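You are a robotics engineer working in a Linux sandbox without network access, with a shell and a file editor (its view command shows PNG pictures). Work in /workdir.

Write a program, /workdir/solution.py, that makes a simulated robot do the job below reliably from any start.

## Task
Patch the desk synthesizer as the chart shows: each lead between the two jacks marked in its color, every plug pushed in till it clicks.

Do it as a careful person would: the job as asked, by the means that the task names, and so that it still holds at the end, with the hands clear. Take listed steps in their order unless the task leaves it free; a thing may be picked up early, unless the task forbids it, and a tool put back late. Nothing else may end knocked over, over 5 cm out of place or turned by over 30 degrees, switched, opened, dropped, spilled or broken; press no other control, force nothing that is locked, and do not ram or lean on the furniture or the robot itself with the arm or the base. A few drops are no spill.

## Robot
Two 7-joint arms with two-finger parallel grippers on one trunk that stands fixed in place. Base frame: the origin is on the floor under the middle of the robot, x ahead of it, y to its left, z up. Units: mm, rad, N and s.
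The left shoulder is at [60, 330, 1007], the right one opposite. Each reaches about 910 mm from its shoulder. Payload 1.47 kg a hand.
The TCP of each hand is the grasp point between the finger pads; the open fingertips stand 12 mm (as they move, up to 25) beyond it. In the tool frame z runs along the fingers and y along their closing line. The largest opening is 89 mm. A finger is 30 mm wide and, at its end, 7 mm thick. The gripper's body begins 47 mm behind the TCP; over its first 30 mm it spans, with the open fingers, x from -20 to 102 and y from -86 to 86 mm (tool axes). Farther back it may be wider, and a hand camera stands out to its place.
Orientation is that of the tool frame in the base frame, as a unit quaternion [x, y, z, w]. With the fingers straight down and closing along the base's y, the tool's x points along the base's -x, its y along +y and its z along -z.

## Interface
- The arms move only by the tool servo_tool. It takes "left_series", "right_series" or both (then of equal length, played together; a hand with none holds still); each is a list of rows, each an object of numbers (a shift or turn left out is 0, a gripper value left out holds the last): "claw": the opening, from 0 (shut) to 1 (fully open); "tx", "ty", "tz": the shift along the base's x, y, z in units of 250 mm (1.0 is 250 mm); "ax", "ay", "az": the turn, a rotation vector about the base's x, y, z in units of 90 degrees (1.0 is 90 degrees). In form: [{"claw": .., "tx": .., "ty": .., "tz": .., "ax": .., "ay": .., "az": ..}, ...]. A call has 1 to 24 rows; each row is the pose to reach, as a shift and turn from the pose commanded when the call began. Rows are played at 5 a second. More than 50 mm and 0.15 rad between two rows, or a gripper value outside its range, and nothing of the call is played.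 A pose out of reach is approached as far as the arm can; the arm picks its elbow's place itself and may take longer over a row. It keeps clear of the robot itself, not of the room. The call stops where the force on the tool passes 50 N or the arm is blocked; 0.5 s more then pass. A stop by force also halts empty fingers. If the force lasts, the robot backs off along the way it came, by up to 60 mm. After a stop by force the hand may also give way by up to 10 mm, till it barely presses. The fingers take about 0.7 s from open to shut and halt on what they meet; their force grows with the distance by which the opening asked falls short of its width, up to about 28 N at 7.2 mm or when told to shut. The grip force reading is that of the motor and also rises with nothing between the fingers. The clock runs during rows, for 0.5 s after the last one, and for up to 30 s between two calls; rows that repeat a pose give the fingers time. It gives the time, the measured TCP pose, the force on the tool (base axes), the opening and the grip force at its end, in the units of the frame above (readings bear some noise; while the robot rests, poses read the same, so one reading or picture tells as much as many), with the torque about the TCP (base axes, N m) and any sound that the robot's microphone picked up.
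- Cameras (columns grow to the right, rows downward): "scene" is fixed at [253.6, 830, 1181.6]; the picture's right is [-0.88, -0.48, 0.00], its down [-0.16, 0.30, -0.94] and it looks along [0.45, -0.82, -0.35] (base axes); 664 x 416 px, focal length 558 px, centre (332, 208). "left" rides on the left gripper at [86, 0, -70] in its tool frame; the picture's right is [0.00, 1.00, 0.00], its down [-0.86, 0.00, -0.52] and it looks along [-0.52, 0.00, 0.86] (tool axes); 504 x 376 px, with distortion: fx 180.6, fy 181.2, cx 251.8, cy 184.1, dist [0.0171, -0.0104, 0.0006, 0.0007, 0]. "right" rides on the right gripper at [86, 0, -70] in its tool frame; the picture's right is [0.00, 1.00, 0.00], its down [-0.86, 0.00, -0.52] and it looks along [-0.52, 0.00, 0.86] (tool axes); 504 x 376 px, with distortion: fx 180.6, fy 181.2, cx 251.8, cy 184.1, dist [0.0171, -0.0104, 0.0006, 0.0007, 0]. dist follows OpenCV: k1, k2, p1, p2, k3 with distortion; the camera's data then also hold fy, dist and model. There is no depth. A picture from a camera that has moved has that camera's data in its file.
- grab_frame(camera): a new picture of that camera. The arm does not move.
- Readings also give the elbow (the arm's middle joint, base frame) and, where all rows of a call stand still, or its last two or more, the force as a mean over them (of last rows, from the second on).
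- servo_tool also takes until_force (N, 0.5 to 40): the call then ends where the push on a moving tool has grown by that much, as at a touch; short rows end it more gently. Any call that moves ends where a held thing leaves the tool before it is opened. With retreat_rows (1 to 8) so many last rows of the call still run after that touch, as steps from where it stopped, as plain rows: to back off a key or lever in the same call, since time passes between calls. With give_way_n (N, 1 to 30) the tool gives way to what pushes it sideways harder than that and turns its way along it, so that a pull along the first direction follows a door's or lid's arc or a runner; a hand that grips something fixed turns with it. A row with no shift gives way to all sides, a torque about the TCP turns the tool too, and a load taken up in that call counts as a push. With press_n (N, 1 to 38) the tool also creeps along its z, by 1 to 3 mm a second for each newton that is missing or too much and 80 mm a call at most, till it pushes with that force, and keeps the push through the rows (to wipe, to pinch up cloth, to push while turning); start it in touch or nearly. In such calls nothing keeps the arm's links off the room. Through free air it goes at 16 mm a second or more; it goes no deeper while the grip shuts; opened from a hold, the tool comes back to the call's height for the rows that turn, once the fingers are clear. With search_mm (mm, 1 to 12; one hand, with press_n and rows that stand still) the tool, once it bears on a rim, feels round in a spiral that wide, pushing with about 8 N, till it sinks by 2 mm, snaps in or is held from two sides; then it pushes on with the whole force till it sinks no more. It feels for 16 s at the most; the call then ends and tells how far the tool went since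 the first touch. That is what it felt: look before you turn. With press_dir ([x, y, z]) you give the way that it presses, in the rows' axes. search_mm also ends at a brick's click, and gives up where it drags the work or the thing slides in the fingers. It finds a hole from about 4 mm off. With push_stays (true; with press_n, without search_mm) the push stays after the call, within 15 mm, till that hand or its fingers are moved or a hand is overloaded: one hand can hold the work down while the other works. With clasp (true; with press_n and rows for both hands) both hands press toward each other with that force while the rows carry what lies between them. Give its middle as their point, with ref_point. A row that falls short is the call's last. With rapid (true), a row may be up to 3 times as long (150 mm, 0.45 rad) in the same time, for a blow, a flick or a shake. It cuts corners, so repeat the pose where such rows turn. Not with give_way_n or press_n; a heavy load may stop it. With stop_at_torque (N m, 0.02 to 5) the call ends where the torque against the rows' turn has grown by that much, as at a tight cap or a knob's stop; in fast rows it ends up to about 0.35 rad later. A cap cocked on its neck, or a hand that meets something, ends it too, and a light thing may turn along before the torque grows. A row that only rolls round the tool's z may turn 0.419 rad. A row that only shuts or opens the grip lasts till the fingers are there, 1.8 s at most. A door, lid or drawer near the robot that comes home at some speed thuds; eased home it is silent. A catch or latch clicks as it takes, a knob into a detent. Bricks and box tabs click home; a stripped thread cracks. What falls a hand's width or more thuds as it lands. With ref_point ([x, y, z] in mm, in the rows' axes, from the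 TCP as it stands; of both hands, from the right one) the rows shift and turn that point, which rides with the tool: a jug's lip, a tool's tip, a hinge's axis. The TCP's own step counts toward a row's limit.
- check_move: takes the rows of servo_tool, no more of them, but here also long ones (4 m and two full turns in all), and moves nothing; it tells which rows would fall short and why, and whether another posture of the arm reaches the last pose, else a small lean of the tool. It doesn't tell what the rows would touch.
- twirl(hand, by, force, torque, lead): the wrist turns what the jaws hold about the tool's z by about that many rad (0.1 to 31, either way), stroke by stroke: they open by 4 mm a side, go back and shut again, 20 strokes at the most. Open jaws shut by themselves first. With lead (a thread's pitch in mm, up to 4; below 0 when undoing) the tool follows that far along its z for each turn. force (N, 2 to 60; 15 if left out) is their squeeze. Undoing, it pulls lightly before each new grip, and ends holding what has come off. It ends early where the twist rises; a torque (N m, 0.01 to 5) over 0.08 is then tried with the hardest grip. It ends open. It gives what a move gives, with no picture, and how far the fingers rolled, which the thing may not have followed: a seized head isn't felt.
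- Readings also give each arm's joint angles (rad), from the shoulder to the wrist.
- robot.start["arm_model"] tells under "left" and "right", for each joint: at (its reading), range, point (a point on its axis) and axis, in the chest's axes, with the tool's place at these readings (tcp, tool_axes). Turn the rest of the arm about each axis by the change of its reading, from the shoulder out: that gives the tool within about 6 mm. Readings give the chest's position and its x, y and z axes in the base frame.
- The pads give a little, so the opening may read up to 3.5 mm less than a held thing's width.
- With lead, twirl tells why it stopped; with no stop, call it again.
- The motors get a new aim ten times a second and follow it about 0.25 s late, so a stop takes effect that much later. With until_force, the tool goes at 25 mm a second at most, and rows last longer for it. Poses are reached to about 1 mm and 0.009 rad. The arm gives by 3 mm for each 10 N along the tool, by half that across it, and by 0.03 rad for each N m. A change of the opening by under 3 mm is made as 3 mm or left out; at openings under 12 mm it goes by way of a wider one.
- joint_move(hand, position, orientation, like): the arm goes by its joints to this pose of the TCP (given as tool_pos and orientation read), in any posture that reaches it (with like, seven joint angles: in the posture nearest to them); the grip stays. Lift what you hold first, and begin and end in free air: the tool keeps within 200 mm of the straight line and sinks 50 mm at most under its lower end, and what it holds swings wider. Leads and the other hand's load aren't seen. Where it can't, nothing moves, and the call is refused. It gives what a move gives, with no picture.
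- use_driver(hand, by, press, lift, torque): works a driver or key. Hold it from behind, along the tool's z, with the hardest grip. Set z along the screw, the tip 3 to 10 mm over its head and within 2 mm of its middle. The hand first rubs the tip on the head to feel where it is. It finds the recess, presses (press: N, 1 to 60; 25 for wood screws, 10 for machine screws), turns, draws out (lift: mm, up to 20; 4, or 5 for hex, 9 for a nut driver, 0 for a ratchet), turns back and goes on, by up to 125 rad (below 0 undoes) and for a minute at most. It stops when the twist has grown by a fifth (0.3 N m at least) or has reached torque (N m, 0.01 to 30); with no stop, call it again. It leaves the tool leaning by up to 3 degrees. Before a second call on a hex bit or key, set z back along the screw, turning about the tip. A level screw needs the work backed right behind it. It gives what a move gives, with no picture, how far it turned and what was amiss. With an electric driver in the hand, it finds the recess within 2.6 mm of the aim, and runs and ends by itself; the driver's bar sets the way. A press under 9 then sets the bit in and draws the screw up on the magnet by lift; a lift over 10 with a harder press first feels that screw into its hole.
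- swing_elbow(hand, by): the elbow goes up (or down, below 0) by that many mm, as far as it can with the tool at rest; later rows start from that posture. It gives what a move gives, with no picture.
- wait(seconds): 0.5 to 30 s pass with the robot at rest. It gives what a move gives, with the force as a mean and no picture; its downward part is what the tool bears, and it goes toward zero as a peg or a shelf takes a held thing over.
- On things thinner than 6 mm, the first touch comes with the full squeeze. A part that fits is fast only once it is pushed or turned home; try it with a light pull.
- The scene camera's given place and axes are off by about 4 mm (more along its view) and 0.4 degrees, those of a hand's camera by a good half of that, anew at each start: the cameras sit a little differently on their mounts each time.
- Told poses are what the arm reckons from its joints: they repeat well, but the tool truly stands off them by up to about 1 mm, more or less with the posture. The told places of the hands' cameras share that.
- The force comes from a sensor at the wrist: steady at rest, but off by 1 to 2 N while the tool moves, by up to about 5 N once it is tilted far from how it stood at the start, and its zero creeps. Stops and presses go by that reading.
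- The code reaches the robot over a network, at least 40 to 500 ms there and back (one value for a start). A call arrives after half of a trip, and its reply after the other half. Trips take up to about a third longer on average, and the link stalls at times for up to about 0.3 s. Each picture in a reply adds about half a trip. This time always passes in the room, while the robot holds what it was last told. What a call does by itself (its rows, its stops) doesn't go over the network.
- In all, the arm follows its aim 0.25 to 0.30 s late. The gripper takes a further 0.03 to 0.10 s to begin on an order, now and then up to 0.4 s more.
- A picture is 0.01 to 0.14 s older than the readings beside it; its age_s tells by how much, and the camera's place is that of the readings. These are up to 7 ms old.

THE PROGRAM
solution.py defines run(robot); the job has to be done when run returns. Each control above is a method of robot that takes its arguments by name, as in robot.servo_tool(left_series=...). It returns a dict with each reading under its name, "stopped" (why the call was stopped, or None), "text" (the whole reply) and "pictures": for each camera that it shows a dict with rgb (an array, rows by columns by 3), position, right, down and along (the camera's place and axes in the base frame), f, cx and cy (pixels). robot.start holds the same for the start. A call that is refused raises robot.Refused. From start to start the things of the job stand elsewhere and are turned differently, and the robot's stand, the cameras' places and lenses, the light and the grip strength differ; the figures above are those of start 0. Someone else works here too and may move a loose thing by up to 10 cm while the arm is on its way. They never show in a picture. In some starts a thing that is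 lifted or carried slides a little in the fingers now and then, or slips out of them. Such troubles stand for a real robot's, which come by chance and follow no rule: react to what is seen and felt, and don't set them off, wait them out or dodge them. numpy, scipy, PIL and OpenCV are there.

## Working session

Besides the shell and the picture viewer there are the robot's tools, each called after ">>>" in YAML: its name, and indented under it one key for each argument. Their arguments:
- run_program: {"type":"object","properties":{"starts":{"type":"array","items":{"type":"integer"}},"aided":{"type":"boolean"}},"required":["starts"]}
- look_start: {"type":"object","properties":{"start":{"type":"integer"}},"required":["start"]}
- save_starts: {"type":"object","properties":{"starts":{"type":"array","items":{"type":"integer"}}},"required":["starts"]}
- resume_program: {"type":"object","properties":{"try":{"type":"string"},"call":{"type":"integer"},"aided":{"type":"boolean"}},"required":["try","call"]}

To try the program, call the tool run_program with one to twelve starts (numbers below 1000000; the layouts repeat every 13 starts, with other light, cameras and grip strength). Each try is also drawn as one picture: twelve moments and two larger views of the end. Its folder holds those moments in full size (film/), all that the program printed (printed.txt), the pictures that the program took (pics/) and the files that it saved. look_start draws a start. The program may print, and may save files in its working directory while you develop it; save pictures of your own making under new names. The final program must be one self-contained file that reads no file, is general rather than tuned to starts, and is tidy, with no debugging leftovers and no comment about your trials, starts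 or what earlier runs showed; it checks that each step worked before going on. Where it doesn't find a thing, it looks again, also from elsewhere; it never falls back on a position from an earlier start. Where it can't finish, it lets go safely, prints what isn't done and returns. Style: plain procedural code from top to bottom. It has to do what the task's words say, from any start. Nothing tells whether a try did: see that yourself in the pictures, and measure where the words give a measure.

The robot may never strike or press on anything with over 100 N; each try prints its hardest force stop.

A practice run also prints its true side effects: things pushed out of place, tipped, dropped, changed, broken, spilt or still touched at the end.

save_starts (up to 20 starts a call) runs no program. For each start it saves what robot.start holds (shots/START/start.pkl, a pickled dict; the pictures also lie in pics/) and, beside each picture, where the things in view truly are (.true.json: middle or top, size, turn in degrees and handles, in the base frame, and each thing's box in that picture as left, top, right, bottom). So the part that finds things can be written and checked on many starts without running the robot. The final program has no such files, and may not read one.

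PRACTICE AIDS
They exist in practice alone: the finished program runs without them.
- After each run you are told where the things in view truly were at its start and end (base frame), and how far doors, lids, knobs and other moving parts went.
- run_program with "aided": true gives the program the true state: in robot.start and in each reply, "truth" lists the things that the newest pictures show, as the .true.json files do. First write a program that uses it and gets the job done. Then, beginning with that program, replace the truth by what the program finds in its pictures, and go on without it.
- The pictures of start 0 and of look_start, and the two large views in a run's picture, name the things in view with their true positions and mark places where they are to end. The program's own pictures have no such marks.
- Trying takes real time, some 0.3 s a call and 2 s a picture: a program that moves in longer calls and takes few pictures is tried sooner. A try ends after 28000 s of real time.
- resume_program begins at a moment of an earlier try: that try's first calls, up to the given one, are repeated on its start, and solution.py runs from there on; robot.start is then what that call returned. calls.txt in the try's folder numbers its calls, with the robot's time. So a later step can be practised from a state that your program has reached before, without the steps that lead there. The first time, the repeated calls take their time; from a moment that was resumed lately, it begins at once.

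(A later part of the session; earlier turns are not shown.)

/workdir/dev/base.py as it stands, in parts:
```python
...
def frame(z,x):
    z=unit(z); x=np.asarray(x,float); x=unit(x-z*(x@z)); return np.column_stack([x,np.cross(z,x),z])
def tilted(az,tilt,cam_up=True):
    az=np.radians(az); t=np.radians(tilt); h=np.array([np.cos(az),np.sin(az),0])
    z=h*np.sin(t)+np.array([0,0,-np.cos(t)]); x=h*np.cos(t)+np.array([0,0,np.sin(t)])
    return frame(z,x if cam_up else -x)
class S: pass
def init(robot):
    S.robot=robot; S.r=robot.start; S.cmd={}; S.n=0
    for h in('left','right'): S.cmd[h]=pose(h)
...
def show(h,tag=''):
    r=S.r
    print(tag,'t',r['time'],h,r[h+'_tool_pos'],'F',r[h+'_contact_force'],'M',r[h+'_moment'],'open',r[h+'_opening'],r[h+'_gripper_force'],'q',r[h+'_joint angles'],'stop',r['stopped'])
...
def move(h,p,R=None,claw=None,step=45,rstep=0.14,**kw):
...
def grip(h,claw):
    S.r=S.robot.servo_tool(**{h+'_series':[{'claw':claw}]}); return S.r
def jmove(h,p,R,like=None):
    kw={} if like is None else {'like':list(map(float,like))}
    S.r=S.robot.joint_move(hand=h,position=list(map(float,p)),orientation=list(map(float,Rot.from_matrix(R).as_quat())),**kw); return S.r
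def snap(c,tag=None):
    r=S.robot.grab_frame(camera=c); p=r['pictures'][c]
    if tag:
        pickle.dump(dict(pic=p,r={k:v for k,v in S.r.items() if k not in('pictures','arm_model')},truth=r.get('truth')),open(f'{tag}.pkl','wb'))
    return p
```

>>> run_program:
  starts: [0]
  aided: true

```text
start 0: the program ran to its end; ended at 17 s after 19 calls; force stops 0; side effects: none; picture: runs/002_start0/film.png
truly, at the start (base frame, mm): red patch lead middle [697.0, 275.0, 743.0]; red plug middle [804.0, 279.0, 746.0], turned -99.0 degrees; red plug middle [798.0, 239.0, 746.0], turned -99.0 degrees; blue patch lead middle [739.0, -392.0, 743.0]; blue plug middle [829.0, -352.0, 746.0], turned -70.0 degrees; green patch lead middle [617.0, 174.0, 743.0]; green plug middle [713.0, 221.0, 746.0], turned -75.0 degrees; green plug middle [723.0, 182.0, 746.0], turned -75.0 degrees; yellow patch lead middle [617.0, -297.0, 743.0]; yellow plug middle [722.0, -319.0, 746.0], turned -91.0 degrees; orange patch lead middle [613.0, 339.0, 743.0]; orange plug middle [705.0, 393.0, 746.0], turned -70.0 degrees; orange plug middle [719.0, 356.0, 746.0], turned -70.0 degrees; purple patch lead middle [570.0, -378.0, 743.0]; purple plug middle [677.0, -369.0, 746.0], turned -96.0 degrees; purple plug middle [673.0, -409.0, 746.0], turned -96.0 degrees
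truly, at the end (base frame, mm): red patch lead middle [697.0, 275.0, 743.0]; red plug middle [804.0, 279.0, 746.0], turned -99.0 degrees; red plug middle [798.0, 239.0, 746.0], turned -99.0 degrees; blue patch lead middle [739.0, -392.0, 743.0]; blue plug middle [829.0, -352.0, 746.0], turned -70.0 degrees; green patch lead middle [617.0, 174.0, 743.0]; green plug middle [713.0, 221.0, 746.0], turned -75.0 degrees; green plug middle [723.0, 182.0, 746.0], turned -75.0 degrees; yellow patch lead middle [617.0, -297.0, 743.0]; orange patch lead middle [613.0, 339.0, 743.0]; orange plug middle [705.0, 393.0, 746.0], turned -70.0 degrees; orange plug middle [719.0, 356.0, 746.0], turned -70.0 degrees; purple patch lead middle [570.0, -378.0, 743.0]; purple plug middle [677.0, -369.0, 746.0], turned -96.0 degrees; purple plug middle [673.0, -409.0, 746.0], turned -96.0 degrees; oscillator knob middle [773.0, 77.0, 806.0], turned to 0.0 degrees (shut 0.0, open 270.0)
truly, parts that move: oscillator knob turns from 0 (shut) to 270 (open) degrees: 0 at the start, 0 to 0 on the way, 0 at the end
0.01, 0.0] open 88.9 0.0 q [-0.267, 0.48, 0.901, 1.855, -0.819, 0.546, 0.658] stop None
time: 5.2
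left_tool_pos: [620.5, -0.1, 951.1]
left_orientation: [0.941, -0.208, 0.26, 0.056]
left_contact_force: [0.0, 0.1, 0.1]
left_moment: [-0.02, 0.01, 0.0]
left_opening: 88.9
left_gripper_force: 0.0
left_joint angles: [-0.267, 0.48, 0.901, 1.855, -0.819, 0.546, 0.658]
left_elbow: [228.9, 333.0, 1251.8]
right_tool_pos: [358.1, -597.8, 1043.0]
right_orientation: [0.0, 1.0, -0.001, 0.001]
right_contact_force: [-0.1, -0.1, 0.2]
right_moment: [0.01, -0.03, 0.0]
right_opening: 88.9
right_gripper_force: 0.0
right_joint angles: [-0.901, -0.271, 0.148, 2.1, 0.04, 1.307, 2.374]
right_elbow: [49.0, -303.1, 1303.1]
left joints allow a turn about the tool's z of: [3.84, -3.665]
chest position: [-0.0, 0.0, 1007.0]
chest axes: [[1.0, -0.0001, 0.0], [0.0001, 1.0, 0.0], [0.0, 0.0, 1.0]]
dict_keys(['stopped', 'text', 'time', 'left_tool_pos', 'left_orientation', 'left_contact_force', 'left_moment', 'left_opening', 'left_gripper_force', 'left_joint angles', 'left_elbow', 'right_tool_pos', 'right_orientation', 'right_contact_force', 'right_moment', 'right_opening', 'right_gripper_force', 'right_joint angles', 'right_elbow', "left joints allow a turn about the tool's z of", 'chest position', 'chest axes', 'truth', 'pictures']) dict_keys([]) 1.2740349769592285
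dict_keys(['stopped', 'text', 'taken', 'truth', 'pictures']) taken 0.716998815536499
 t 6.7 left [619.3, -30.4, 859.3] F [0.0, -0.1, 0.2] M [0.0, 0.04, 0.01] open 88.9 0.0 q [-0.03, 0.639, 0.661, 1.817, -1.068, 0.421, 0.904] stop None
 t 8.0 left [619.2, 41.0, 861.0] F [0.0, 0.2, -0.2] M [-0.03, 0.01, 0.01] open 88.9 0.3 q [-0.232, 0.55, 0.712, 1.976, -1.049, 0.319, 0.812] stop None
 t 9.7 left [620.8, -110.5, 859.0] F [-0.1, -0.2, -0.5] M [0.02, -0.01, 0.02] open 88.9 0.0 q [0.161, 0.784, 0.66, 1.574, -1.077, 0.578, 0.941] stop None
 t 11.7 left [700.1, -29.2, 901.2] F [0.3, 0.1, 0.1] M [-0.01, 0.1, 0.02] open 88.9 0.1 q [0.319, 0.649, 0.316, 1.74, -2.464, 0.712, 2.51] stop None
 t 14.0 left [639.7, 278.4, 899.7] F [0.5, -0.1, 0.2] M [0.01, 0.08, 0.01] open 88.9 0.0 q [-0.459, 0.239, 0.518, 2.206, -0.609, 0.216, 0.572] stop None
 t 15.6 left [640.2, 279.3, 899.6] F [0.1, -0.1, 0.0] M [0.02, 0.03, 0.01] open 12.9 0.0 q [-0.457, 0.239, 0.513, 2.204, -0.613, 0.216, 0.576] stop None
 t 16.8 left [640.3, 279.3, 899.7] F [0.0, -0.2, -0.1] M [0.02, 0.01, 0.01] open 0.0 22.6 q [-0.457, 0.239, 0.513, 2.204, -0.613, 0.216, 0.576] stop None
```

```bash
cd /workdir; ls -R runs | head -80; cat runs/002_start0/calls.txt; head -c 1500 runs/002_start0/printed.txt; ls
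```

```text
runs:
002_start0

runs/002_start0:
a1.pkl
a2.pkl
a3.pkl
a4.pkl
a5.pkl
a6.pkl
a7.pkl
a8.pkl
a9.pkl
calls.txt
film
film.png
pics
printed.txt
solution.py

runs/002_start0/film:
00_0s.png
01_0s.png
02_5s.png
03_5s.png
04_5s.png
05_12s.png
06_12s.png
07_16s.png
08_16s.png
09_16s.png
10_17s.png
11_17s.png

runs/002_start0/pics:
000_left.json
000_left.png
000_right.json
000_right.png
000_scene.json
000_scene.png
004_left.json
004_left.png
005_left.json
005_left.png
007_left.json
007_left.png
009_left.json
009_left.png
011_left.json
011_left.png
014_left.json
014_left.png
016_left.json
016_left.png
018_left.json
018_left.png
019_scene.json
019_scene.png
021_left.json
021_left.png
1 3.4 s joint_move
2 5.2 s servo_tool
3 5.3 s grab_frame
4 5.4 s grab_frame
5 6.7 s servo_tool
6 6.8 s grab_frame
7 8.0 s servo_tool
8 8.1 s grab_frame
9 9.7 s servo_tool
10 9.8 s grab_frame
11 11.7 s servo_tool
12 11.8 s grab_frame
13 14.0 s servo_tool
14 14.1 s grab_frame
15 15.6 s servo_tool
16 15.6 s grab_frame
17 15.8 s grab_frame
18 16.8 s servo_tool
19 16.9 s grab_frame
[{'name': 'red patch lead', 'centre': [697.0, 275.0, 743.0], 'corners': [[629.0, 274.0, 742.0], [775.0, 243.0, 746.0], [781.0, 282.0, 746.0], [634.0, 298.0, 742.0]], 'top_z': 746.0}, {'name': 'red plug', 'centre': [804.0, 279.0, 746.0], 'size': [12.0, 12.0, 51.0], 'yaw': -99.0, 'tilt': 90, 'foot_top_z': [740.0, 752.0]}, {'name': 'red plug', 'centre': [798.0, 239.0, 746.0], 'size': [12.0, 12.0, 51.0], 'yaw': -99.0, 'tilt': 90, 'foot_top_z': [740.0, 752.0]}, {'name': 'blue patch lead', 'centre': [739.0, -392.0, 743.0], 'corners': [[681.0, -434.0, 742.0], [701.0, -450.0, 742.0], [807.0, -360.0, 746.0], [793.0, -322.0, 746.0]], 'top_z': 746.0}, {'name': 'blue plug', 'centre': [829.0, -352.0, 746.0], 'size': [12.0, 12.0, 51.0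], 'yaw': -70.0, 'tilt': 90, 'foot_top_z': [740.0, 752.0]}, {'name': 'green patch lead', 'centre': [617.0, 174.0, 743.0], 'corners': [[550.0, 171.0, 742.0], [561.0, 142.0, 742.0], [700.0, 176.0, 746.0], [690.0, 215.0, 746.0]], 'top_z': 746.0}, {'name': 'green plug', 'centre': [713.0, 221.0, 746.0], 'size': [12.0, 12.0, 51.0], 'yaw': -75.0, 'tilt': 90, 'foot_top_z': [740.0, 752.0]}, {'name': 'green plug', 'centre': [723.0, 182.0, 746.0], 'size': [12.0, 12.0, 51.0], 'yaw': -75.0, 'tilt': 90, 'foot_top_z': [740.0, 752.0]}, {'name': 'yellow patch lead', 'centre': [617.0, -297.0, 743.0], 'corners': [[548.0, -283.0, 742.0], [548.0, -313.0, 742.0], [699.0, -319.0, 746.0], [700.0, -279.0, 746.0]], 'top_z': 746.0}, {'name': 'yellow plug', 'centre': [722.0, -319.0, 746.dev
pics
runs
shots
solution.py
start0
v
```

View /workdir/runs/002_start0/film.png

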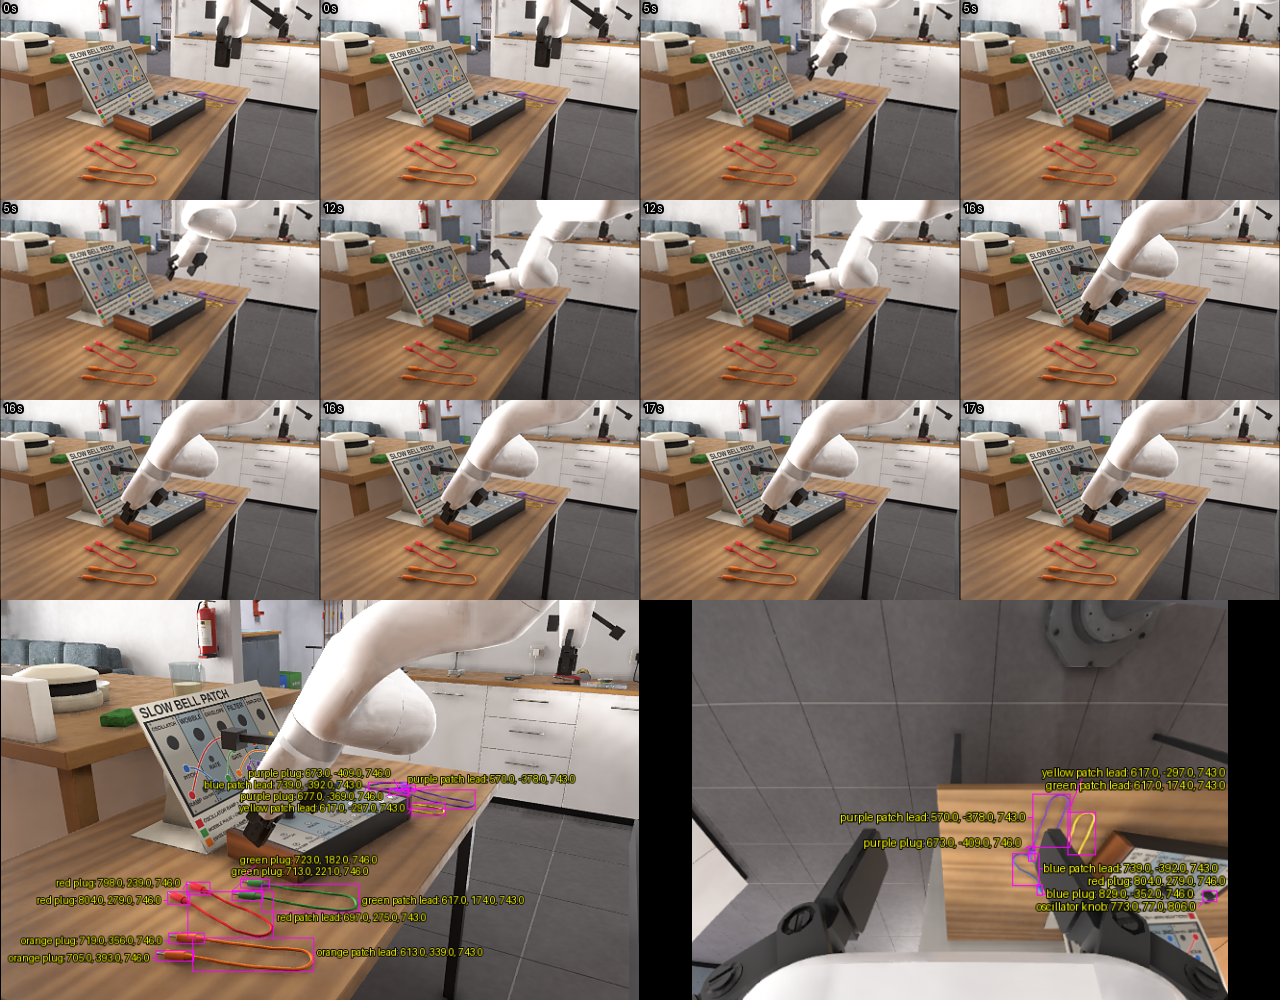

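```bash
cd /workdir; cat > dev/grid.py <<'EOF'
import sys,cv2,numpy as np
def grid(ims,c):
    h=max(i.shape[0] for i in ims);w=max(i.shape[1] for i in ims)
    r=(len(ims)+c-1)//c
    G=np.zeros((r*h,c*w,3),np.uint8)
    for k,i in enumerate(ims): G[k//c*h:k//c*h+i.shape[0],k%c*w:k%c*w+i.shape[1]]=i
    return G
if __name__=='__main__':
    out,c,sc=sys.argv[1],int(sys.argv[2]),float(sys.argv[3])
    ims=[]
    for f in sys.argv[4:]:
        im=cv2.imread(f); im=cv2.resize(im,None,fx=sc,fy=sc,interpolation=cv2.INTER_CUBIC if sc>1 else cv2.INTER_AREA)
        cv2.putText(im,f.split('/')[-1][:-4],(4,14),0,0.45,(0,255,255),1); ims.append(im)
    cv2.imwrite(out,grid(ims,c))
EOF
P=runs/002_start0/pics; python3 dev/grid.py v/a.png 2 1.5 $P/005_left.png $P/007_left.png $P/014_left.png $P/016_left.png $P/018_left.png $P/021_left.png
```

```text
(no output)
```

View /workdir/v/a.png

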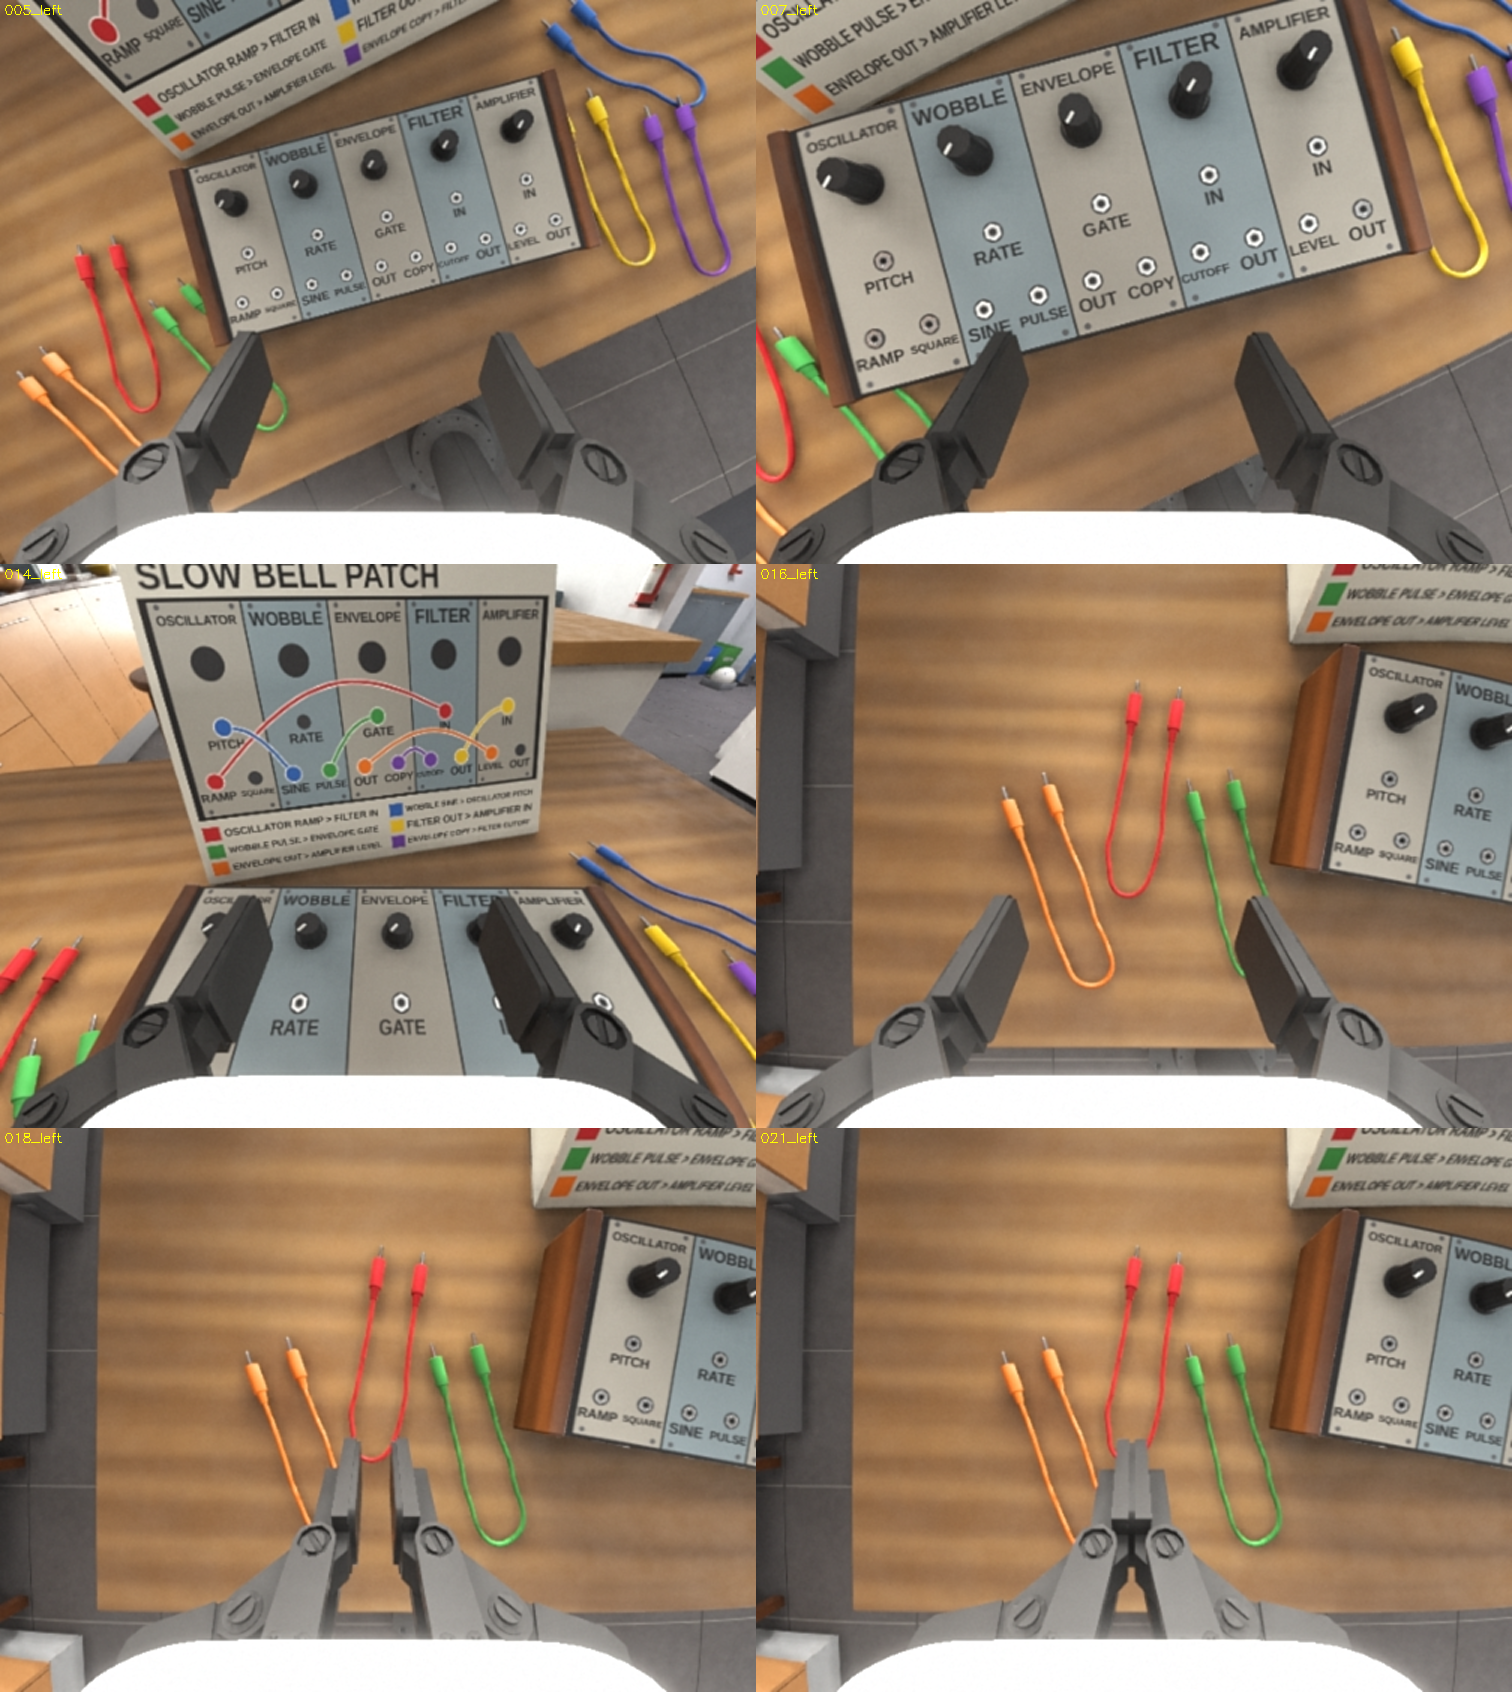

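```bash
cd /workdir; cat > dev/cam.py <<'EOF'
import numpy as np, cv2, pickle, json
def load(f):
    if f.endswith('.pkl'): return pickle.load(open(f,'rb'))['pic']
    d=json.load(open(f[:-4]+'.json')); d={k:(np.array(v) if isinstance(v,list) else v) for k,v in d.items()}
    d['rgb']=cv2.imread(f)[:,:,::-1].copy(); return d
def axes(p): return np.array([p['right'],p['down'],p['along']],float)
def project(p,X):
    c=(np.asarray(X,float)-p['position'])@axes(p).T
    z=np.maximum(c[...,2],1e-3); x=c[...,0]/z; y=c[...,1]/z
    if 'dist' in p:
        k1,k2,p1,p2,k3=p['dist']; r2=np.minimum(x*x+y*y,3.6); g=1+k1*r2+k2*r2**2+k3*r2**3
        x,y=x*g+2*p1*x*y+p2*(r2+2*x*x),y*g+p1*(r2+2*y*y)+2*p2*x*y
    return np.stack([p['cx']+p['f']*x,p['cy']+p.get('fy',p['f'])*y],-1)
def ray(p,uv):
    uv=np.asarray(uv,float); x0=(uv[...,0]-p['cx'])/p['f']; y0=(uv[...,1]-p['cy'])/p.get('fy',p['f']); x,y=x0,y0
    if 'dist' in p:
        k1,k2,p1,p2,k3=p['dist']
        for _ in range(8):
            r2=x*x+y*y; g=1+k1*r2+k2*r2**2+k3*r2**3
            x,y=(x0-2*p1*x*y-p2*(r2+2*x*x))/g,(y0-p1*(r2+2*y*y)-2*p2*x*y)/g
    d=np.stack([x,y,np.ones_like(x)],-1)@axes(p); return d/np.linalg.norm(d,axis=-1,keepdims=True)
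def onz(p,uv,z):
    d=ray(p,uv); return p['position']+d*((z-p['position'][2])/d[...,2])[...,None]
def tri(ps,uvs):
    A=np.zeros((3,3));b=np.zeros(3)
    for p,uv in zip(ps,uvs):
        d=ray(p,uv);M=np.eye(3)-np.outer(d,d);A+=M;b+=M@p['position']
    return np.linalg.solve(A,b)
def ortho(p,o,ex,ey,w,h,s):
    u,v=np.meshgrid(np.arange(int(w/s))*s,np.arange(int(h/s))*s)
    uv=project(p,np.asarray(o)+u[...,None]*np.asarray(ex)+v[...,None]*np.asarray(ey)).astype(np.float32)
    return cv2.remap(p['rgb'],uv[...,0],uv[...,1],cv2.INTER_CUBIC)
EOF
cat > dev/m1.py <<'EOF'
import sys; sys.path.insert(0,'dev')
from cam import *
from scipy import ndimage as ni
ps=[load(f'runs/002_start0/a{i}.pkl') for i in (1,2,3,4,6)]
pts=np.array([[884,261],[875,339],[929,324],[993,232],[984,310],[1038,295],[1101,203],[1093,281],[1147,266],[1209,175],[1200,252],[1254,237],[1317,146],[1309,223],[1363,209]],float)
pts[:,0]-=756; pts=(pts+0.5)/1.5-0.5
def refine(p,uv):
    g=p['rgb'].astype(float).mean(2); L=ni.gaussian_laplace(g,1.2)
    x,y=np.round(uv).astype(int)
    if not(5<x<498 and 5<y<370): return None
    w=L[y-3:y+4,x-3:x+4]; j,i=np.unravel_index(w.argmax(),w.shape); x+=i-3;y+=j-3
    dx=0.5*(L[y,x-1]-L[y,x+1])/(L[y,x-1]-2*L[y,x]+L[y,x+1]); dy=0.5*(L[y-1,x]-L[y+1,x])/(L[y-1,x]-2*L[y,x]+L[y+1,x])
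    return np.array([x+dx,y+dy])
out=[]
for uv in pts:
    X=onz(ps[1],uv,797)
    obs=[(p,refine(p,project(p,X))) for p in ps[:4]]; obs=[o for o in obs if o[1] is not None]
    X=tri(*zip(*obs)); out.append(X)
    print(X.round(1),[ (project(p,X)-u).round(1).tolist() for p,u in obs])
out=np.array(out)
for z in (794,797,800):
    P=np.array([onz(ps[1],refine(ps[1],uv),z) for uv in pts])
    e=P[14]-P[1]; e/=np.linalg.norm(e); f=np.array([-e[1],e[0],0]); print(z,np.c_[(P-P[1])@e,(P-P[1])@f].round(1).tolist())
EOF
python3 dev/m1.py
```

```text
[725.6  87.4 798.8] [[0.3, 0.1], [-0.7, -0.3], [-0.5, -0.4], [0.8, 0.4]]
[685.3 111.9 799.2] [[0.3, 0.2], [-0.7, -0.3], [-0.5, -0.3], [0.7, 0.3]]
[679.2  78.4 799. ] [[0.4, 0.2], [-0.7, -0.2], [-0.4, -0.3], [0.6, 0.2]]
[713.5  20.5 798.4] [[0.2, 0.2], [-0.7, -0.3], [-0.3, -0.5], [0.7, 0.4]]
[673.1  45.  798.9] [[0.3, 0.2], [-0.5, -0.3], [-0.4, -0.4], [0.5, 0.4]]
[667.1  11.6 798.7] [[0.2, 0.1], [-0.6, -0.3], [-0.1, -0.2], [0.4, 0.3]]
[701.3 -46.5 798.1] [[0.3, 0.2], [-0.3, -0.4], [-0.4, -0.5], [0.4, 0.6]]
[661.1 -21.9 798.4] [[0.2, 0.1], [-0.3, -0.1], [-0.3, -0.4], [0.2, 0.3]]
[655.  -55.3 798.2] [[0.2, 0.3], [-0.2, -0.2], [-0.3, -0.5], [0.1, 0.3]]
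[ 689.3 -113.7  797.4] [[0.1, 0.2], [-0.2, -0.3], [-0.2, -0.5], [0.2, 0.5]]
[648.8 -89.  797.6] [[0.2, 0.1], [-0.2, -0.3], [-0.4, -0.4], [0.1, 0.5]]
[ 642.7 -122.5  797.3] [[0.2, 0.2], [-0.2, -0.3], [-0.3, -0.4], [0.1, 0.4]]
[ 677.1 -180.9  796.9] [[0.2, 0.2], [0.0, -0.2], [-0.4, -0.5], [0.1, 0.5]]
[ 636.7 -156.2  797.1] [[0.2, 0.3], [-0.2, -0.4], [-0.3, -0.4], [0.1, 0.4]]
[ 630.5 -190.2  796.4] [[0.3, 0.3], [-0.0, -0.3], [-0.4, -0.4], [-0.0, 0.3]]
794 [[17.8, 45.3], [0.0, 0.0], [35.3, 0.0], [87.9, 45.2], [70.2, -0.1], [105.3, -0.1], [157.6, 45.0], [140.1, 0.3], [174.9, 0.1], [227.1, 45.1], [209.8, -0.0], [244.5, -0.1], [296.3, 45.1], [279.2, -0.1], [313.7, 0.0]]
797 [[17.5, 44.5], [0.0, 0.0], [34.6, 0.0], [86.4, 44.4], [69.0, -0.1], [103.5, -0.1], [154.8, 44.2], [137.7, 0.3], [171.8, 0.1], [223.1, 44.3], [206.1, -0.0], [240.2, -0.1], [291.1, 44.3], [274.3, -0.1], [308.1, -0.0]]
800 [[17.2, 43.7], [0.0, 0.0], [34.0, 0.0], [84.8, 43.6], [67.7, -0.1], [101.6, -0.1], [152.0, 43.4], [135.2, 0.3], [168.7, 0.1], [219.1, 43.5], [202.4, -0.0], [235.8, -0.1], [285.8, 43.5], [269.3, -0.1], [302.6, -0.0]]
```

```bash
cd /workdir; cat dev/base.py > solution.py; cat >> solution.py <<'EOF'
def run(robot):
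    init(robot)
    h='left'
    jmove(h,[600,300,900],tilted(0,31)); grip(h,0.14)
    for tl in (0,15,30,45,60):
        move(h,[640,450,800],tilted(10,tl)); 
        move(h,[640,450,772],None)
        move(h,[640,450,745],None,step=2,until_force=3); show(h,f'tilt{tl}')
        r=robot.wait(seconds=0.5); S.r=r; show(h,'   ')
        move(h,[640,450,800],None)
    c=np.array([713,221,746.]); az=15; d=np.array([np.cos(np.radians(az)),np.sin(np.radians(az)),0])
    R=tilted(az,45)
    move(h,c+[0,0,70]-d*40,R,claw=0.33); snap(h,'b0')
    move(h,c+[0,0,30]-d*20,R); snap(h,'b1')
    jmove('right',[600,-60,900],frame([0.3,1,-0.2],[0,0,1])); snap('right','b2')
EOF
```

```text
(no output)
```

>>> run_program:
  starts: [0]

```text
start 0: the program ran to its end; ended at 44 s after 33 calls; force stops 0; side effects: none; picture: runs/003_start0/film.png
truly, at the start (base frame, mm): red patch lead middle [697.0, 275.0, 743.0]; red plug middle [804.0, 279.0, 746.0], turned -99.0 degrees; red plug middle [798.0, 239.0, 746.0], turned -99.0 degrees; blue patch lead middle [739.0, -392.0, 743.0]; blue plug middle [829.0, -352.0, 746.0], turned -70.0 degrees; green patch lead middle [617.0, 174.0, 743.0]; green plug middle [713.0, 221.0, 746.0], turned -75.0 degrees; green plug middle [723.0, 182.0, 746.0], turned -75.0 degrees; yellow patch lead middle [617.0, -297.0, 743.0]; yellow plug middle [722.0, -319.0, 746.0], turned -91.0 degrees; orange patch lead middle [613.0, 339.0, 743.0]; orange plug middle [705.0, 393.0, 746.0], turned -70.0 degrees; orange plug middle [719.0, 356.0, 746.0], turned -70.0 degrees; purple patch lead middle [570.0, -378.0, 743.0]; purple plug middle [677.0, -369.0, 746.0], turned -96.0 degrees; purple plug middle [673.0, -409.0, 746.0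], turned -96.0 degrees
truly, at the end (base frame, mm): red patch lead middle [697.0, 275.0, 743.0]; red plug middle [804.0, 279.0, 746.0], turned -99.0 degrees; red plug middle [798.0, 239.0, 746.0], turned -99.0 degrees; green patch lead middle [617.0, 174.0, 743.0]; green plug middle [713.0, 221.0, 746.0], turned -75.0 degrees; green plug middle [723.0, 182.0, 746.0], turned -75.0 degrees; yellow patch lead middle [617.0, -297.0, 743.0]; orange patch lead middle [613.0, 339.0, 743.0]; orange plug middle [705.0, 393.0, 746.0], turned -70.0 degrees; orange plug middle [719.0, 356.0, 746.0], turned -70.0 degrees; purple patch lead middle [570.0, -378.0, 743.0]; oscillator knob middle [773.0, 77.0, 806.0], turned to 0.0 degrees (shut 0.0, open 270.0); desk synthesizer middle [710.0, -50.0, 769.0], turned -100.0 degrees; envelope knob middle [750.0, -57.0, 806.0], turned to 0.0 degrees (shut 0.0, open 270.0); wobble knob middle [762.0, 10.0, 806.0], turned to 0.0 degrees (shut 0.0, open 270.0); patch chart middle [970.0, -76.0, 873.0], turned -88.0 degrees
truly, parts that move: oscillator knob turns from 0 (shut) to 270 (open) degrees: 0 at the start, 0 to 0 on the way, 0 at the end; envelope knob turns from 0 (shut) to 270 (open) degrees: 0 at the start, 0 to 0 on the way, 0 at the end; wobble knob turns from 0 (shut) to 270 (open) degrees: 0 at the start, 0 to 0 on the way, 0 at the end
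tilt0 t 9.4 left [639.9, 449.9, 765.4] F [0.2, 0.0, 0.3] M [0.02, 0.01, 0.0] open 12.9 0.0 q [0.543, 0.974, -0.965, 1.648, 0.909, 1.03, -0.553] stop stopped in row 6 (left hand): the force on the tool changed by as much as was asked; the commanded pose now lies on the row's line, as far along as the tool got
    t 10.5 left [640.0, 449.8, 765.4] F [0.1, -0.2, 0.1] M [0.03, 0.02, 0.0] open 12.9 0.1 q [0.543, 0.974, -0.965, 1.648, 0.909, 1.031, -0.553] stop None
tilt15 t 15.4 left [640.5, 449.2, 768.3] F [0.1, -0.2, 0.0] M [0.02, 0.01, 0.0] open 12.9 0.1 q [0.635, 0.852, -0.92, 1.897, 1.127, 0.667, -0.745] stop stopped in row 4 (left hand): the force on the tool changed by as much as was asked; the commanded pose now lies on the row's line, as far along as the tool got
    t 16.5 left [640.5, 449.3, 768.3] F [0.0, -0.2, 0.1] M [0.01, 0.0, 0.0] open 12.9 0.0 q [0.634, 0.852, -0.92, 1.897, 1.127, 0.665, -0.747] stop None
tilt30 t 21.3 left [640.0, 450.1, 769.5] F [0.2, -0.2, 0.4] M [0.01, 0.04, 0.01] open 12.9 0.0 q [0.595, 0.749, -0.759, 2.011, 1.604, 0.344, -1.216] stop stopped in row 4 (left hand): the force on the tool changed by as much as was asked; the commanded pose now lies on the row's line, as far along as the tool got
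    t 22.4 left [640.0, 450.1, 769.5] F [0.1, -0.1, 0.2] M [0.0, 0.04, 0.0] open 12.9 0.0 q [0.595, 0.749, -0.759, 2.011, 1.606, 0.344, -1.216] stop None
tilt45 t 26.7 left [639.7, 450.1, 768.5] F [0.1, -0.2, 0.1] M [0.03, 0.04, 0.02] open 12.9 0.0 q [0.668, 0.792, -0.834, 2.053, 2.423, 0.412, -1.941] stop stopped in row 4 (left hand): the force on the tool changed by as much as was asked; the commanded pose now lies on the row's line, as far along as the tool got
    t 27.8 left [639.8, 450.2, 768.5] F [0.1, -0.2, 0.0] M [0.02, 0.03, 0.02] open 12.9 0.1 q [0.668, 0.792, -0.834, 2.053, 2.423, 0.414, -1.941] stop None
tilt60 t 32.3 left [639.9, 449.7, 765.7] F [-0.1, -0.1, 0.4] M [0.01, 0.04, 0.03] open 12.9 0.1 q [0.803, 0.93, -0.955, 2.182, 2.918, 0.721, -2.231] stop stopped in row 5 (left hand): the force on the tool changed by as much as was asked; the commanded pose now lies on the row's line, as far along as the tool got
    t 33.4 left [640.0, 449.8, 765.7] F [-0.2, -0.2, 0.1] M [0.0, 0.02, 0.02] open 12.9 0.1 q [0.803, 0.93, -0.955, 2.182, 2.916, 0.721, -2.231] stop None
```

```bash
cd /workdir; P=runs/003_start0/pics; ls $P | grep png; python3 - <<'EOF'
import sys; sys.path.insert(0,'dev')
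from cam import *; from grid import grid
ims=[cv2.resize(load(f'runs/003_start0/b{i}.pkl')['rgb'][:,:,::-1],None,fx=1.5,fy=1.5,interpolation=cv2.INTER_CUBIC) for i in range(3)]
p=load('runs/003_start0/b1.pkl')
d=np.array([np.cos(np.radians(15)),np.sin(np.radians(15)),0]); n=np.array([d[1],-d[0],0])
o=ortho(p,np.array([713,221,746.])-d*47+n*-20,d,n,94,70,0.125)[:,:,::-1].copy()
for k in range(-40,41,10): cv2.line(o,(int((47+k)*8),0),(int((47+k)*8),60),(255,255,255),1)
ims.append(o)
cv2.imwrite('v/a.png',grid(ims,2))
EOF
```

```text
000_left.png
000_right.png
000_scene.png
035_left.png
037_left.png
040_right.png
```

View /workdir/v/a.png

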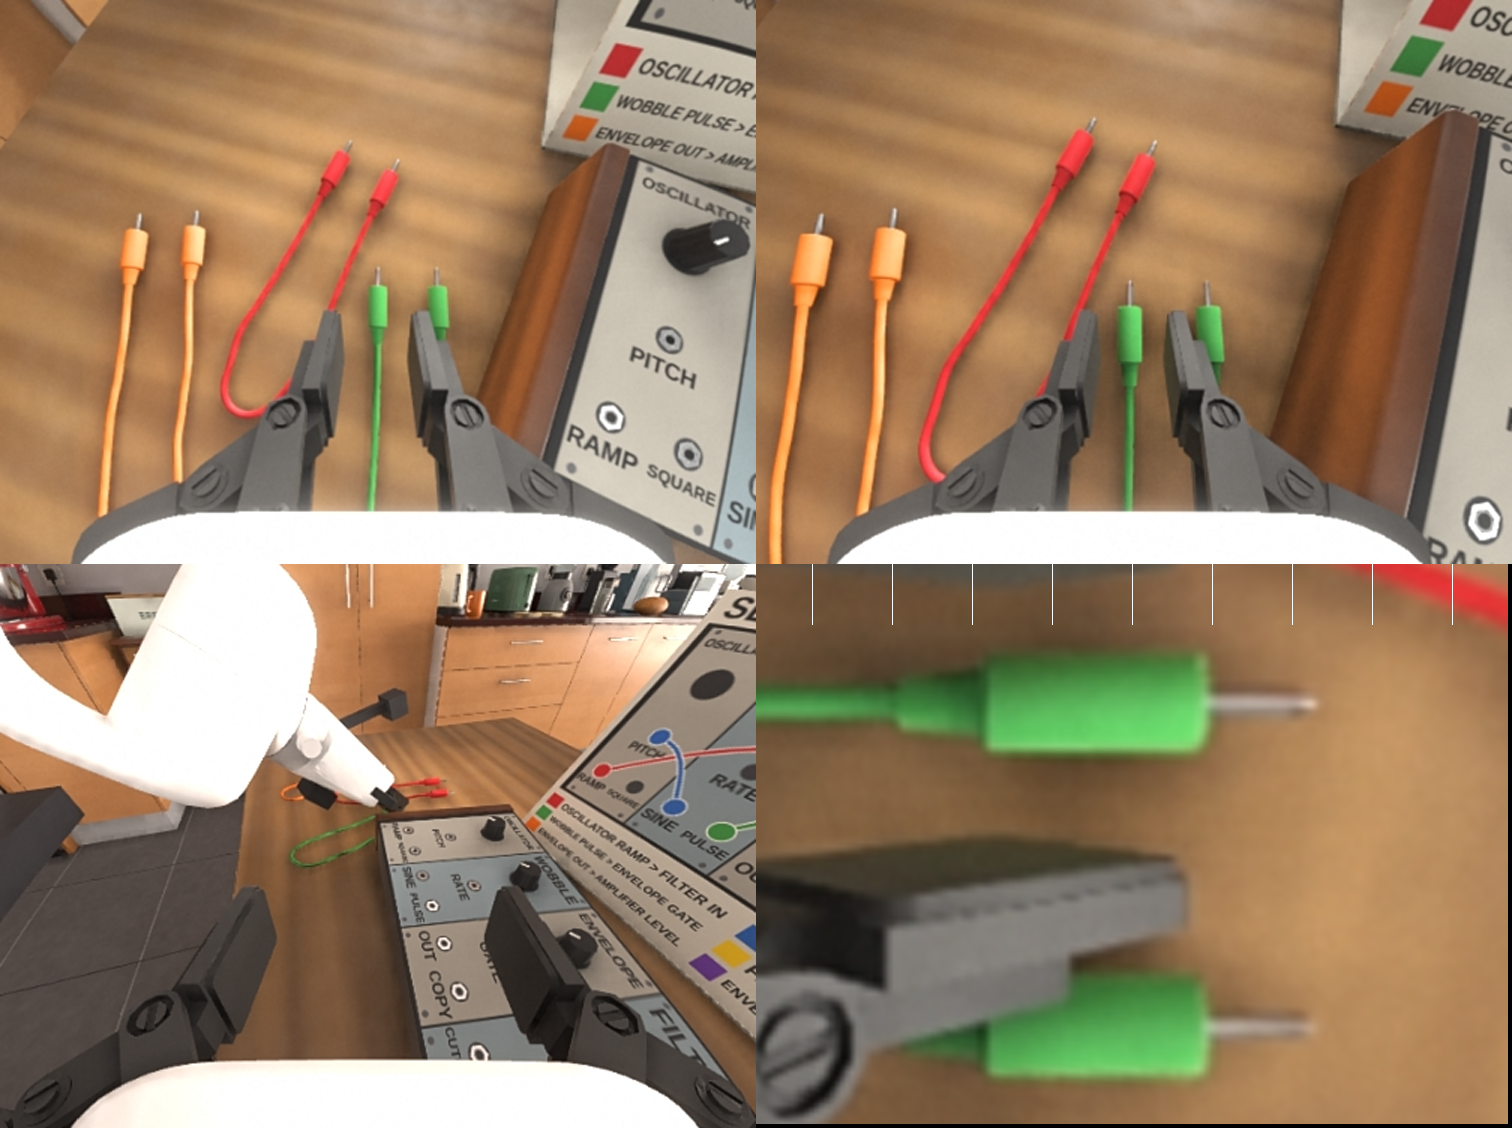

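```bash
cd /workdir; cat dev/base.py > solution.py; cat >> solution.py <<'EOF'
def run(robot):
    init(robot)
    h='left'
    jmove(h,[600,300,900],tilted(0,31)); 
    c=np.array([713,221,746.]); az=15; d=np.array([np.cos(np.radians(az)),np.sin(np.radians(az)),0])
    R=tilted(az,45)
    tcp=c-d*1.5+[0,0,-5.2]-R@[-15,0,25]
    move(h,tcp+[0,0,40],R,claw=0.33)
    move(h,tcp,R,step=10); show(h); grip(h,0); show(h); snap(h,'c0')
    jmove('right',[520,-20,900],frame([0.4,1,-0.3],[0,0,1])); 
    for k,dz in enumerate((50,120,200,300,400)):
        move(h,tcp+[-dz*0.15,0,dz],R,step=25); show(h); snap('right',f'd{k}'); snap('scene',f'e{k}')
    snap(h,'c1')
    R2=Rot.from_rotvec(R[:,1]*-np.pi/2).as_matrix()@R
    print(R2@R.T@d)
    R2=tilted(0,45,False)
    jmove(h,[640,200,1100],R2); show(h);  snap('right',f'd5'); snap('scene',f'e5'); snap(h,'c2')
    robot.wait(seconds=2); snap('right',f'd6'); snap('scene',f'e6')
    move(h,[640,200,950],R2,step=20); show(h);  snap('right',f'd7'); snap('scene',f'e7'); snap(h,'c3')
    move(h,[640,200,830],R2,step=20); show(h);  snap('right',f'd8'); snap('scene',f'e8'); snap(h,'c4')
EOF
```

```text
(no output)
```

>>> run_program:
  starts: [0]

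```text
start 0: the program ran to its end; ended at 38 s after 37 calls; force stops 0; side effects: sy green lead a is still touched; picture: runs/004_start0/film.png
truly, at the start (base frame, mm): red patch lead middle [697.0, 275.0, 743.0]; red plug middle [804.0, 279.0, 746.0], turned -99.0 degrees; red plug middle [798.0, 239.0, 746.0], turned -99.0 degrees; blue patch lead middle [739.0, -392.0, 743.0]; blue plug middle [829.0, -352.0, 746.0], turned -70.0 degrees; green patch lead middle [617.0, 174.0, 743.0]; green plug middle [713.0, 221.0, 746.0], turned -75.0 degrees; green plug middle [723.0, 182.0, 746.0], turned -75.0 degrees; yellow patch lead middle [617.0, -297.0, 743.0]; yellow plug middle [722.0, -319.0, 746.0], turned -91.0 degrees; orange patch lead middle [613.0, 339.0, 743.0]; orange plug middle [705.0, 393.0, 746.0], turned -70.0 degrees; orange plug middle [719.0, 356.0, 746.0], turned -70.0 degrees; purple patch lead middle [570.0, -378.0, 743.0]; purple plug middle [677.0, -369.0, 746.0], turned -96.0 degrees; purple plug middle [673.0, -409.0, 746.0], turned -96.0 degrees
truly, at the end (base frame, mm): red patch lead middle [697.0, 275.0, 743.0]; red plug middle [804.0, 279.0, 746.0], turned -99.0 degrees; red plug middle [798.0, 239.0, 746.0], turned -99.0 degrees; green patch lead middle [742.0, 161.0, 814.0]; green plug middle [661.0, 200.0, 821.0], turned 89.0 degrees; green plug middle [706.0, 219.0, 747.0], turned 54.0 degrees; yellow patch lead middle [617.0, -297.0, 743.0]; orange patch lead middle [613.0, 339.0, 743.0]; orange plug middle [705.0, 393.0, 746.0], turned -70.0 degrees; orange plug middle [719.0, 356.0, 746.0], turned -70.0 degrees; oscillator knob middle [773.0, 77.0, 806.0], turned to 0.0 degrees (shut 0.0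, open 270.0); wobble knob middle [762.0, 10.0, 806.0], turned to 0.0 degrees (shut 0.0, open 270.0); desk synthesizer middle [710.0, -50.0, 769.0], turned -100.0 degrees; envelope knob middle [750.0, -57.0, 806.0], turned to 0.0 degrees (shut 0.0, open 270.0); filter knob middle [738.0, -124.0, 806.0], turned to 0.0 degrees (shut 0.0, open 270.0); patch chart middle [970.0, -76.0, 873.0], turned -88.0 degrees
truly, parts that move: oscillator knob turns from 0 (shut) to 270 (open) degrees: 0 at the start, 0 to 0 on the way, 0 at the end; wobble knob turns from 0 (shut) to 270 (open) degrees: 0 at the start, 0 to 0 on the way, 0 at the end; envelope knob turns from 0 (shut) to 270 (open) degrees: 0 at the start, 0 to 0 on the way, 0 at the end; filter knob turns from 0 (shut) to 270 (open) degrees: 0 at the start, 0 to 0 on the way, 0 at the end
 t 6.7 left [704.7, 219.6, 768.4] F [-0.3, 1.3, 1.3] M [-0.07, 0.04, -0.02] open 29.7 0.0 q [1.035, 1.063, -0.756, 1.749, 1.717, -0.012, -0.686] stop None
 t 8.5 left [704.9, 218.5, 768.7] F [0.1, -0.5, 2.4] M [-0.01, 0.04, 0.01] open 11.9 27.7 q [1.035, 1.063, -0.754, 1.747, 1.707, -0.014, -0.675] stop None
 t 16.3 left [696.9, 217.5, 817.8] F [0.1, 0.0, -0.4] M [0.01, 0.01, 0.01] open 11.9 28.2 q [1.141, 0.96, -0.873, 1.883, 1.45, 0.054, -0.454] stop None
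 t 17.8 left [685.9, 219.7, 888.9] F [0.0, -0.2, -0.4] M [0.02, 0.0, 0.02] open 11.9 27.7 q [1.326, 0.881, -1.108, 2.0, 1.215, 0.173, -0.243] stop None
 t 19.4 left [675.6, 218.4, 969.8] F [0.0, 0.1, -0.3] M [-0.01, 0.01, -0.02] open 11.9 27.8 q [1.51, 0.841, -1.381, 2.04, 1.052, 0.342, -0.141] stop None
 t 22.3 left [659.1, 218.1, 1067.7] F [0.2, 0.0, -0.3] M [0.0, 0.03, 0.01] open 11.9 27.7 q [1.665, 0.831, -1.676, 1.991, 0.88, 0.579, -0.038] stop None
 t 24.2 left [645.2, 219.5, 1169.7] F [0.3, 0.0, -0.5] M [0.0, 0.04, 0.01] open 11.9 27.5 q [1.717, 0.789, -1.876, 1.831, 0.738, 0.81, 0.007] stop None
[ 1.25964024e-16  5.45654029e-17 -1.00000000e+00]
 t 28.7 left [639.8, 200.0, 1099.1] F [0.1, -0.1, -0.1] M [0.01, 0.09, 0.01] open 11.9 27.6 q [1.653, 1.112, -1.922, 1.993, 1.386, 0.972, 2.59] stop None
 t 35.0 left [640.9, 199.4, 951.3] F [0.1, -0.1, 0.0] M [0.01, 0.06, 0.02] open 11.9 27.9 q [1.653, 1.211, -1.627, 2.157, 1.745, 0.764, 2.402] stop None
 t 37.4 left [639.4, 199.9, 829.7] F [0.1, -0.1, 0.1] M [0.0, 0.08, 0.01] open 11.9 28.2 q [1.585, 1.342, -1.37, 2.149, 2.107, 0.667, 2.236] stop None
```

```bash
cd /workdir; cat > dev/pk.py <<'EOF'
import sys; sys.path.insert(0,'dev')
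from cam import *; from grid import grid
out,c,sc,d=sys.argv[1],int(sys.argv[2]),float(sys.argv[3]),sys.argv[4]
ims=[]
for t in sys.argv[5:]:
    im=load(f'{d}/{t}.pkl')['rgb'][:,:,::-1].copy(); im=cv2.resize(im,None,fx=sc,fy=sc,interpolation=cv2.INTER_CUBIC if sc>1 else cv2.INTER_AREA)
    cv2.putText(im,t,(4,14),0,0.5,(0,255,255),1); ims.append(im)
cv2.imwrite(out,grid(ims,c))
EOF
python3 dev/pk.py v/a.png 3 1 runs/004_start0 d1 d2 d3 d4 d5 d6 d7 d8 c4 c0 c1 c2;python3 dev/pk.py v/b.png 2 1 runs/004_start0 e1 e2 e3 e4 e5 e6 e7 e8
```

```text
(no output)
```

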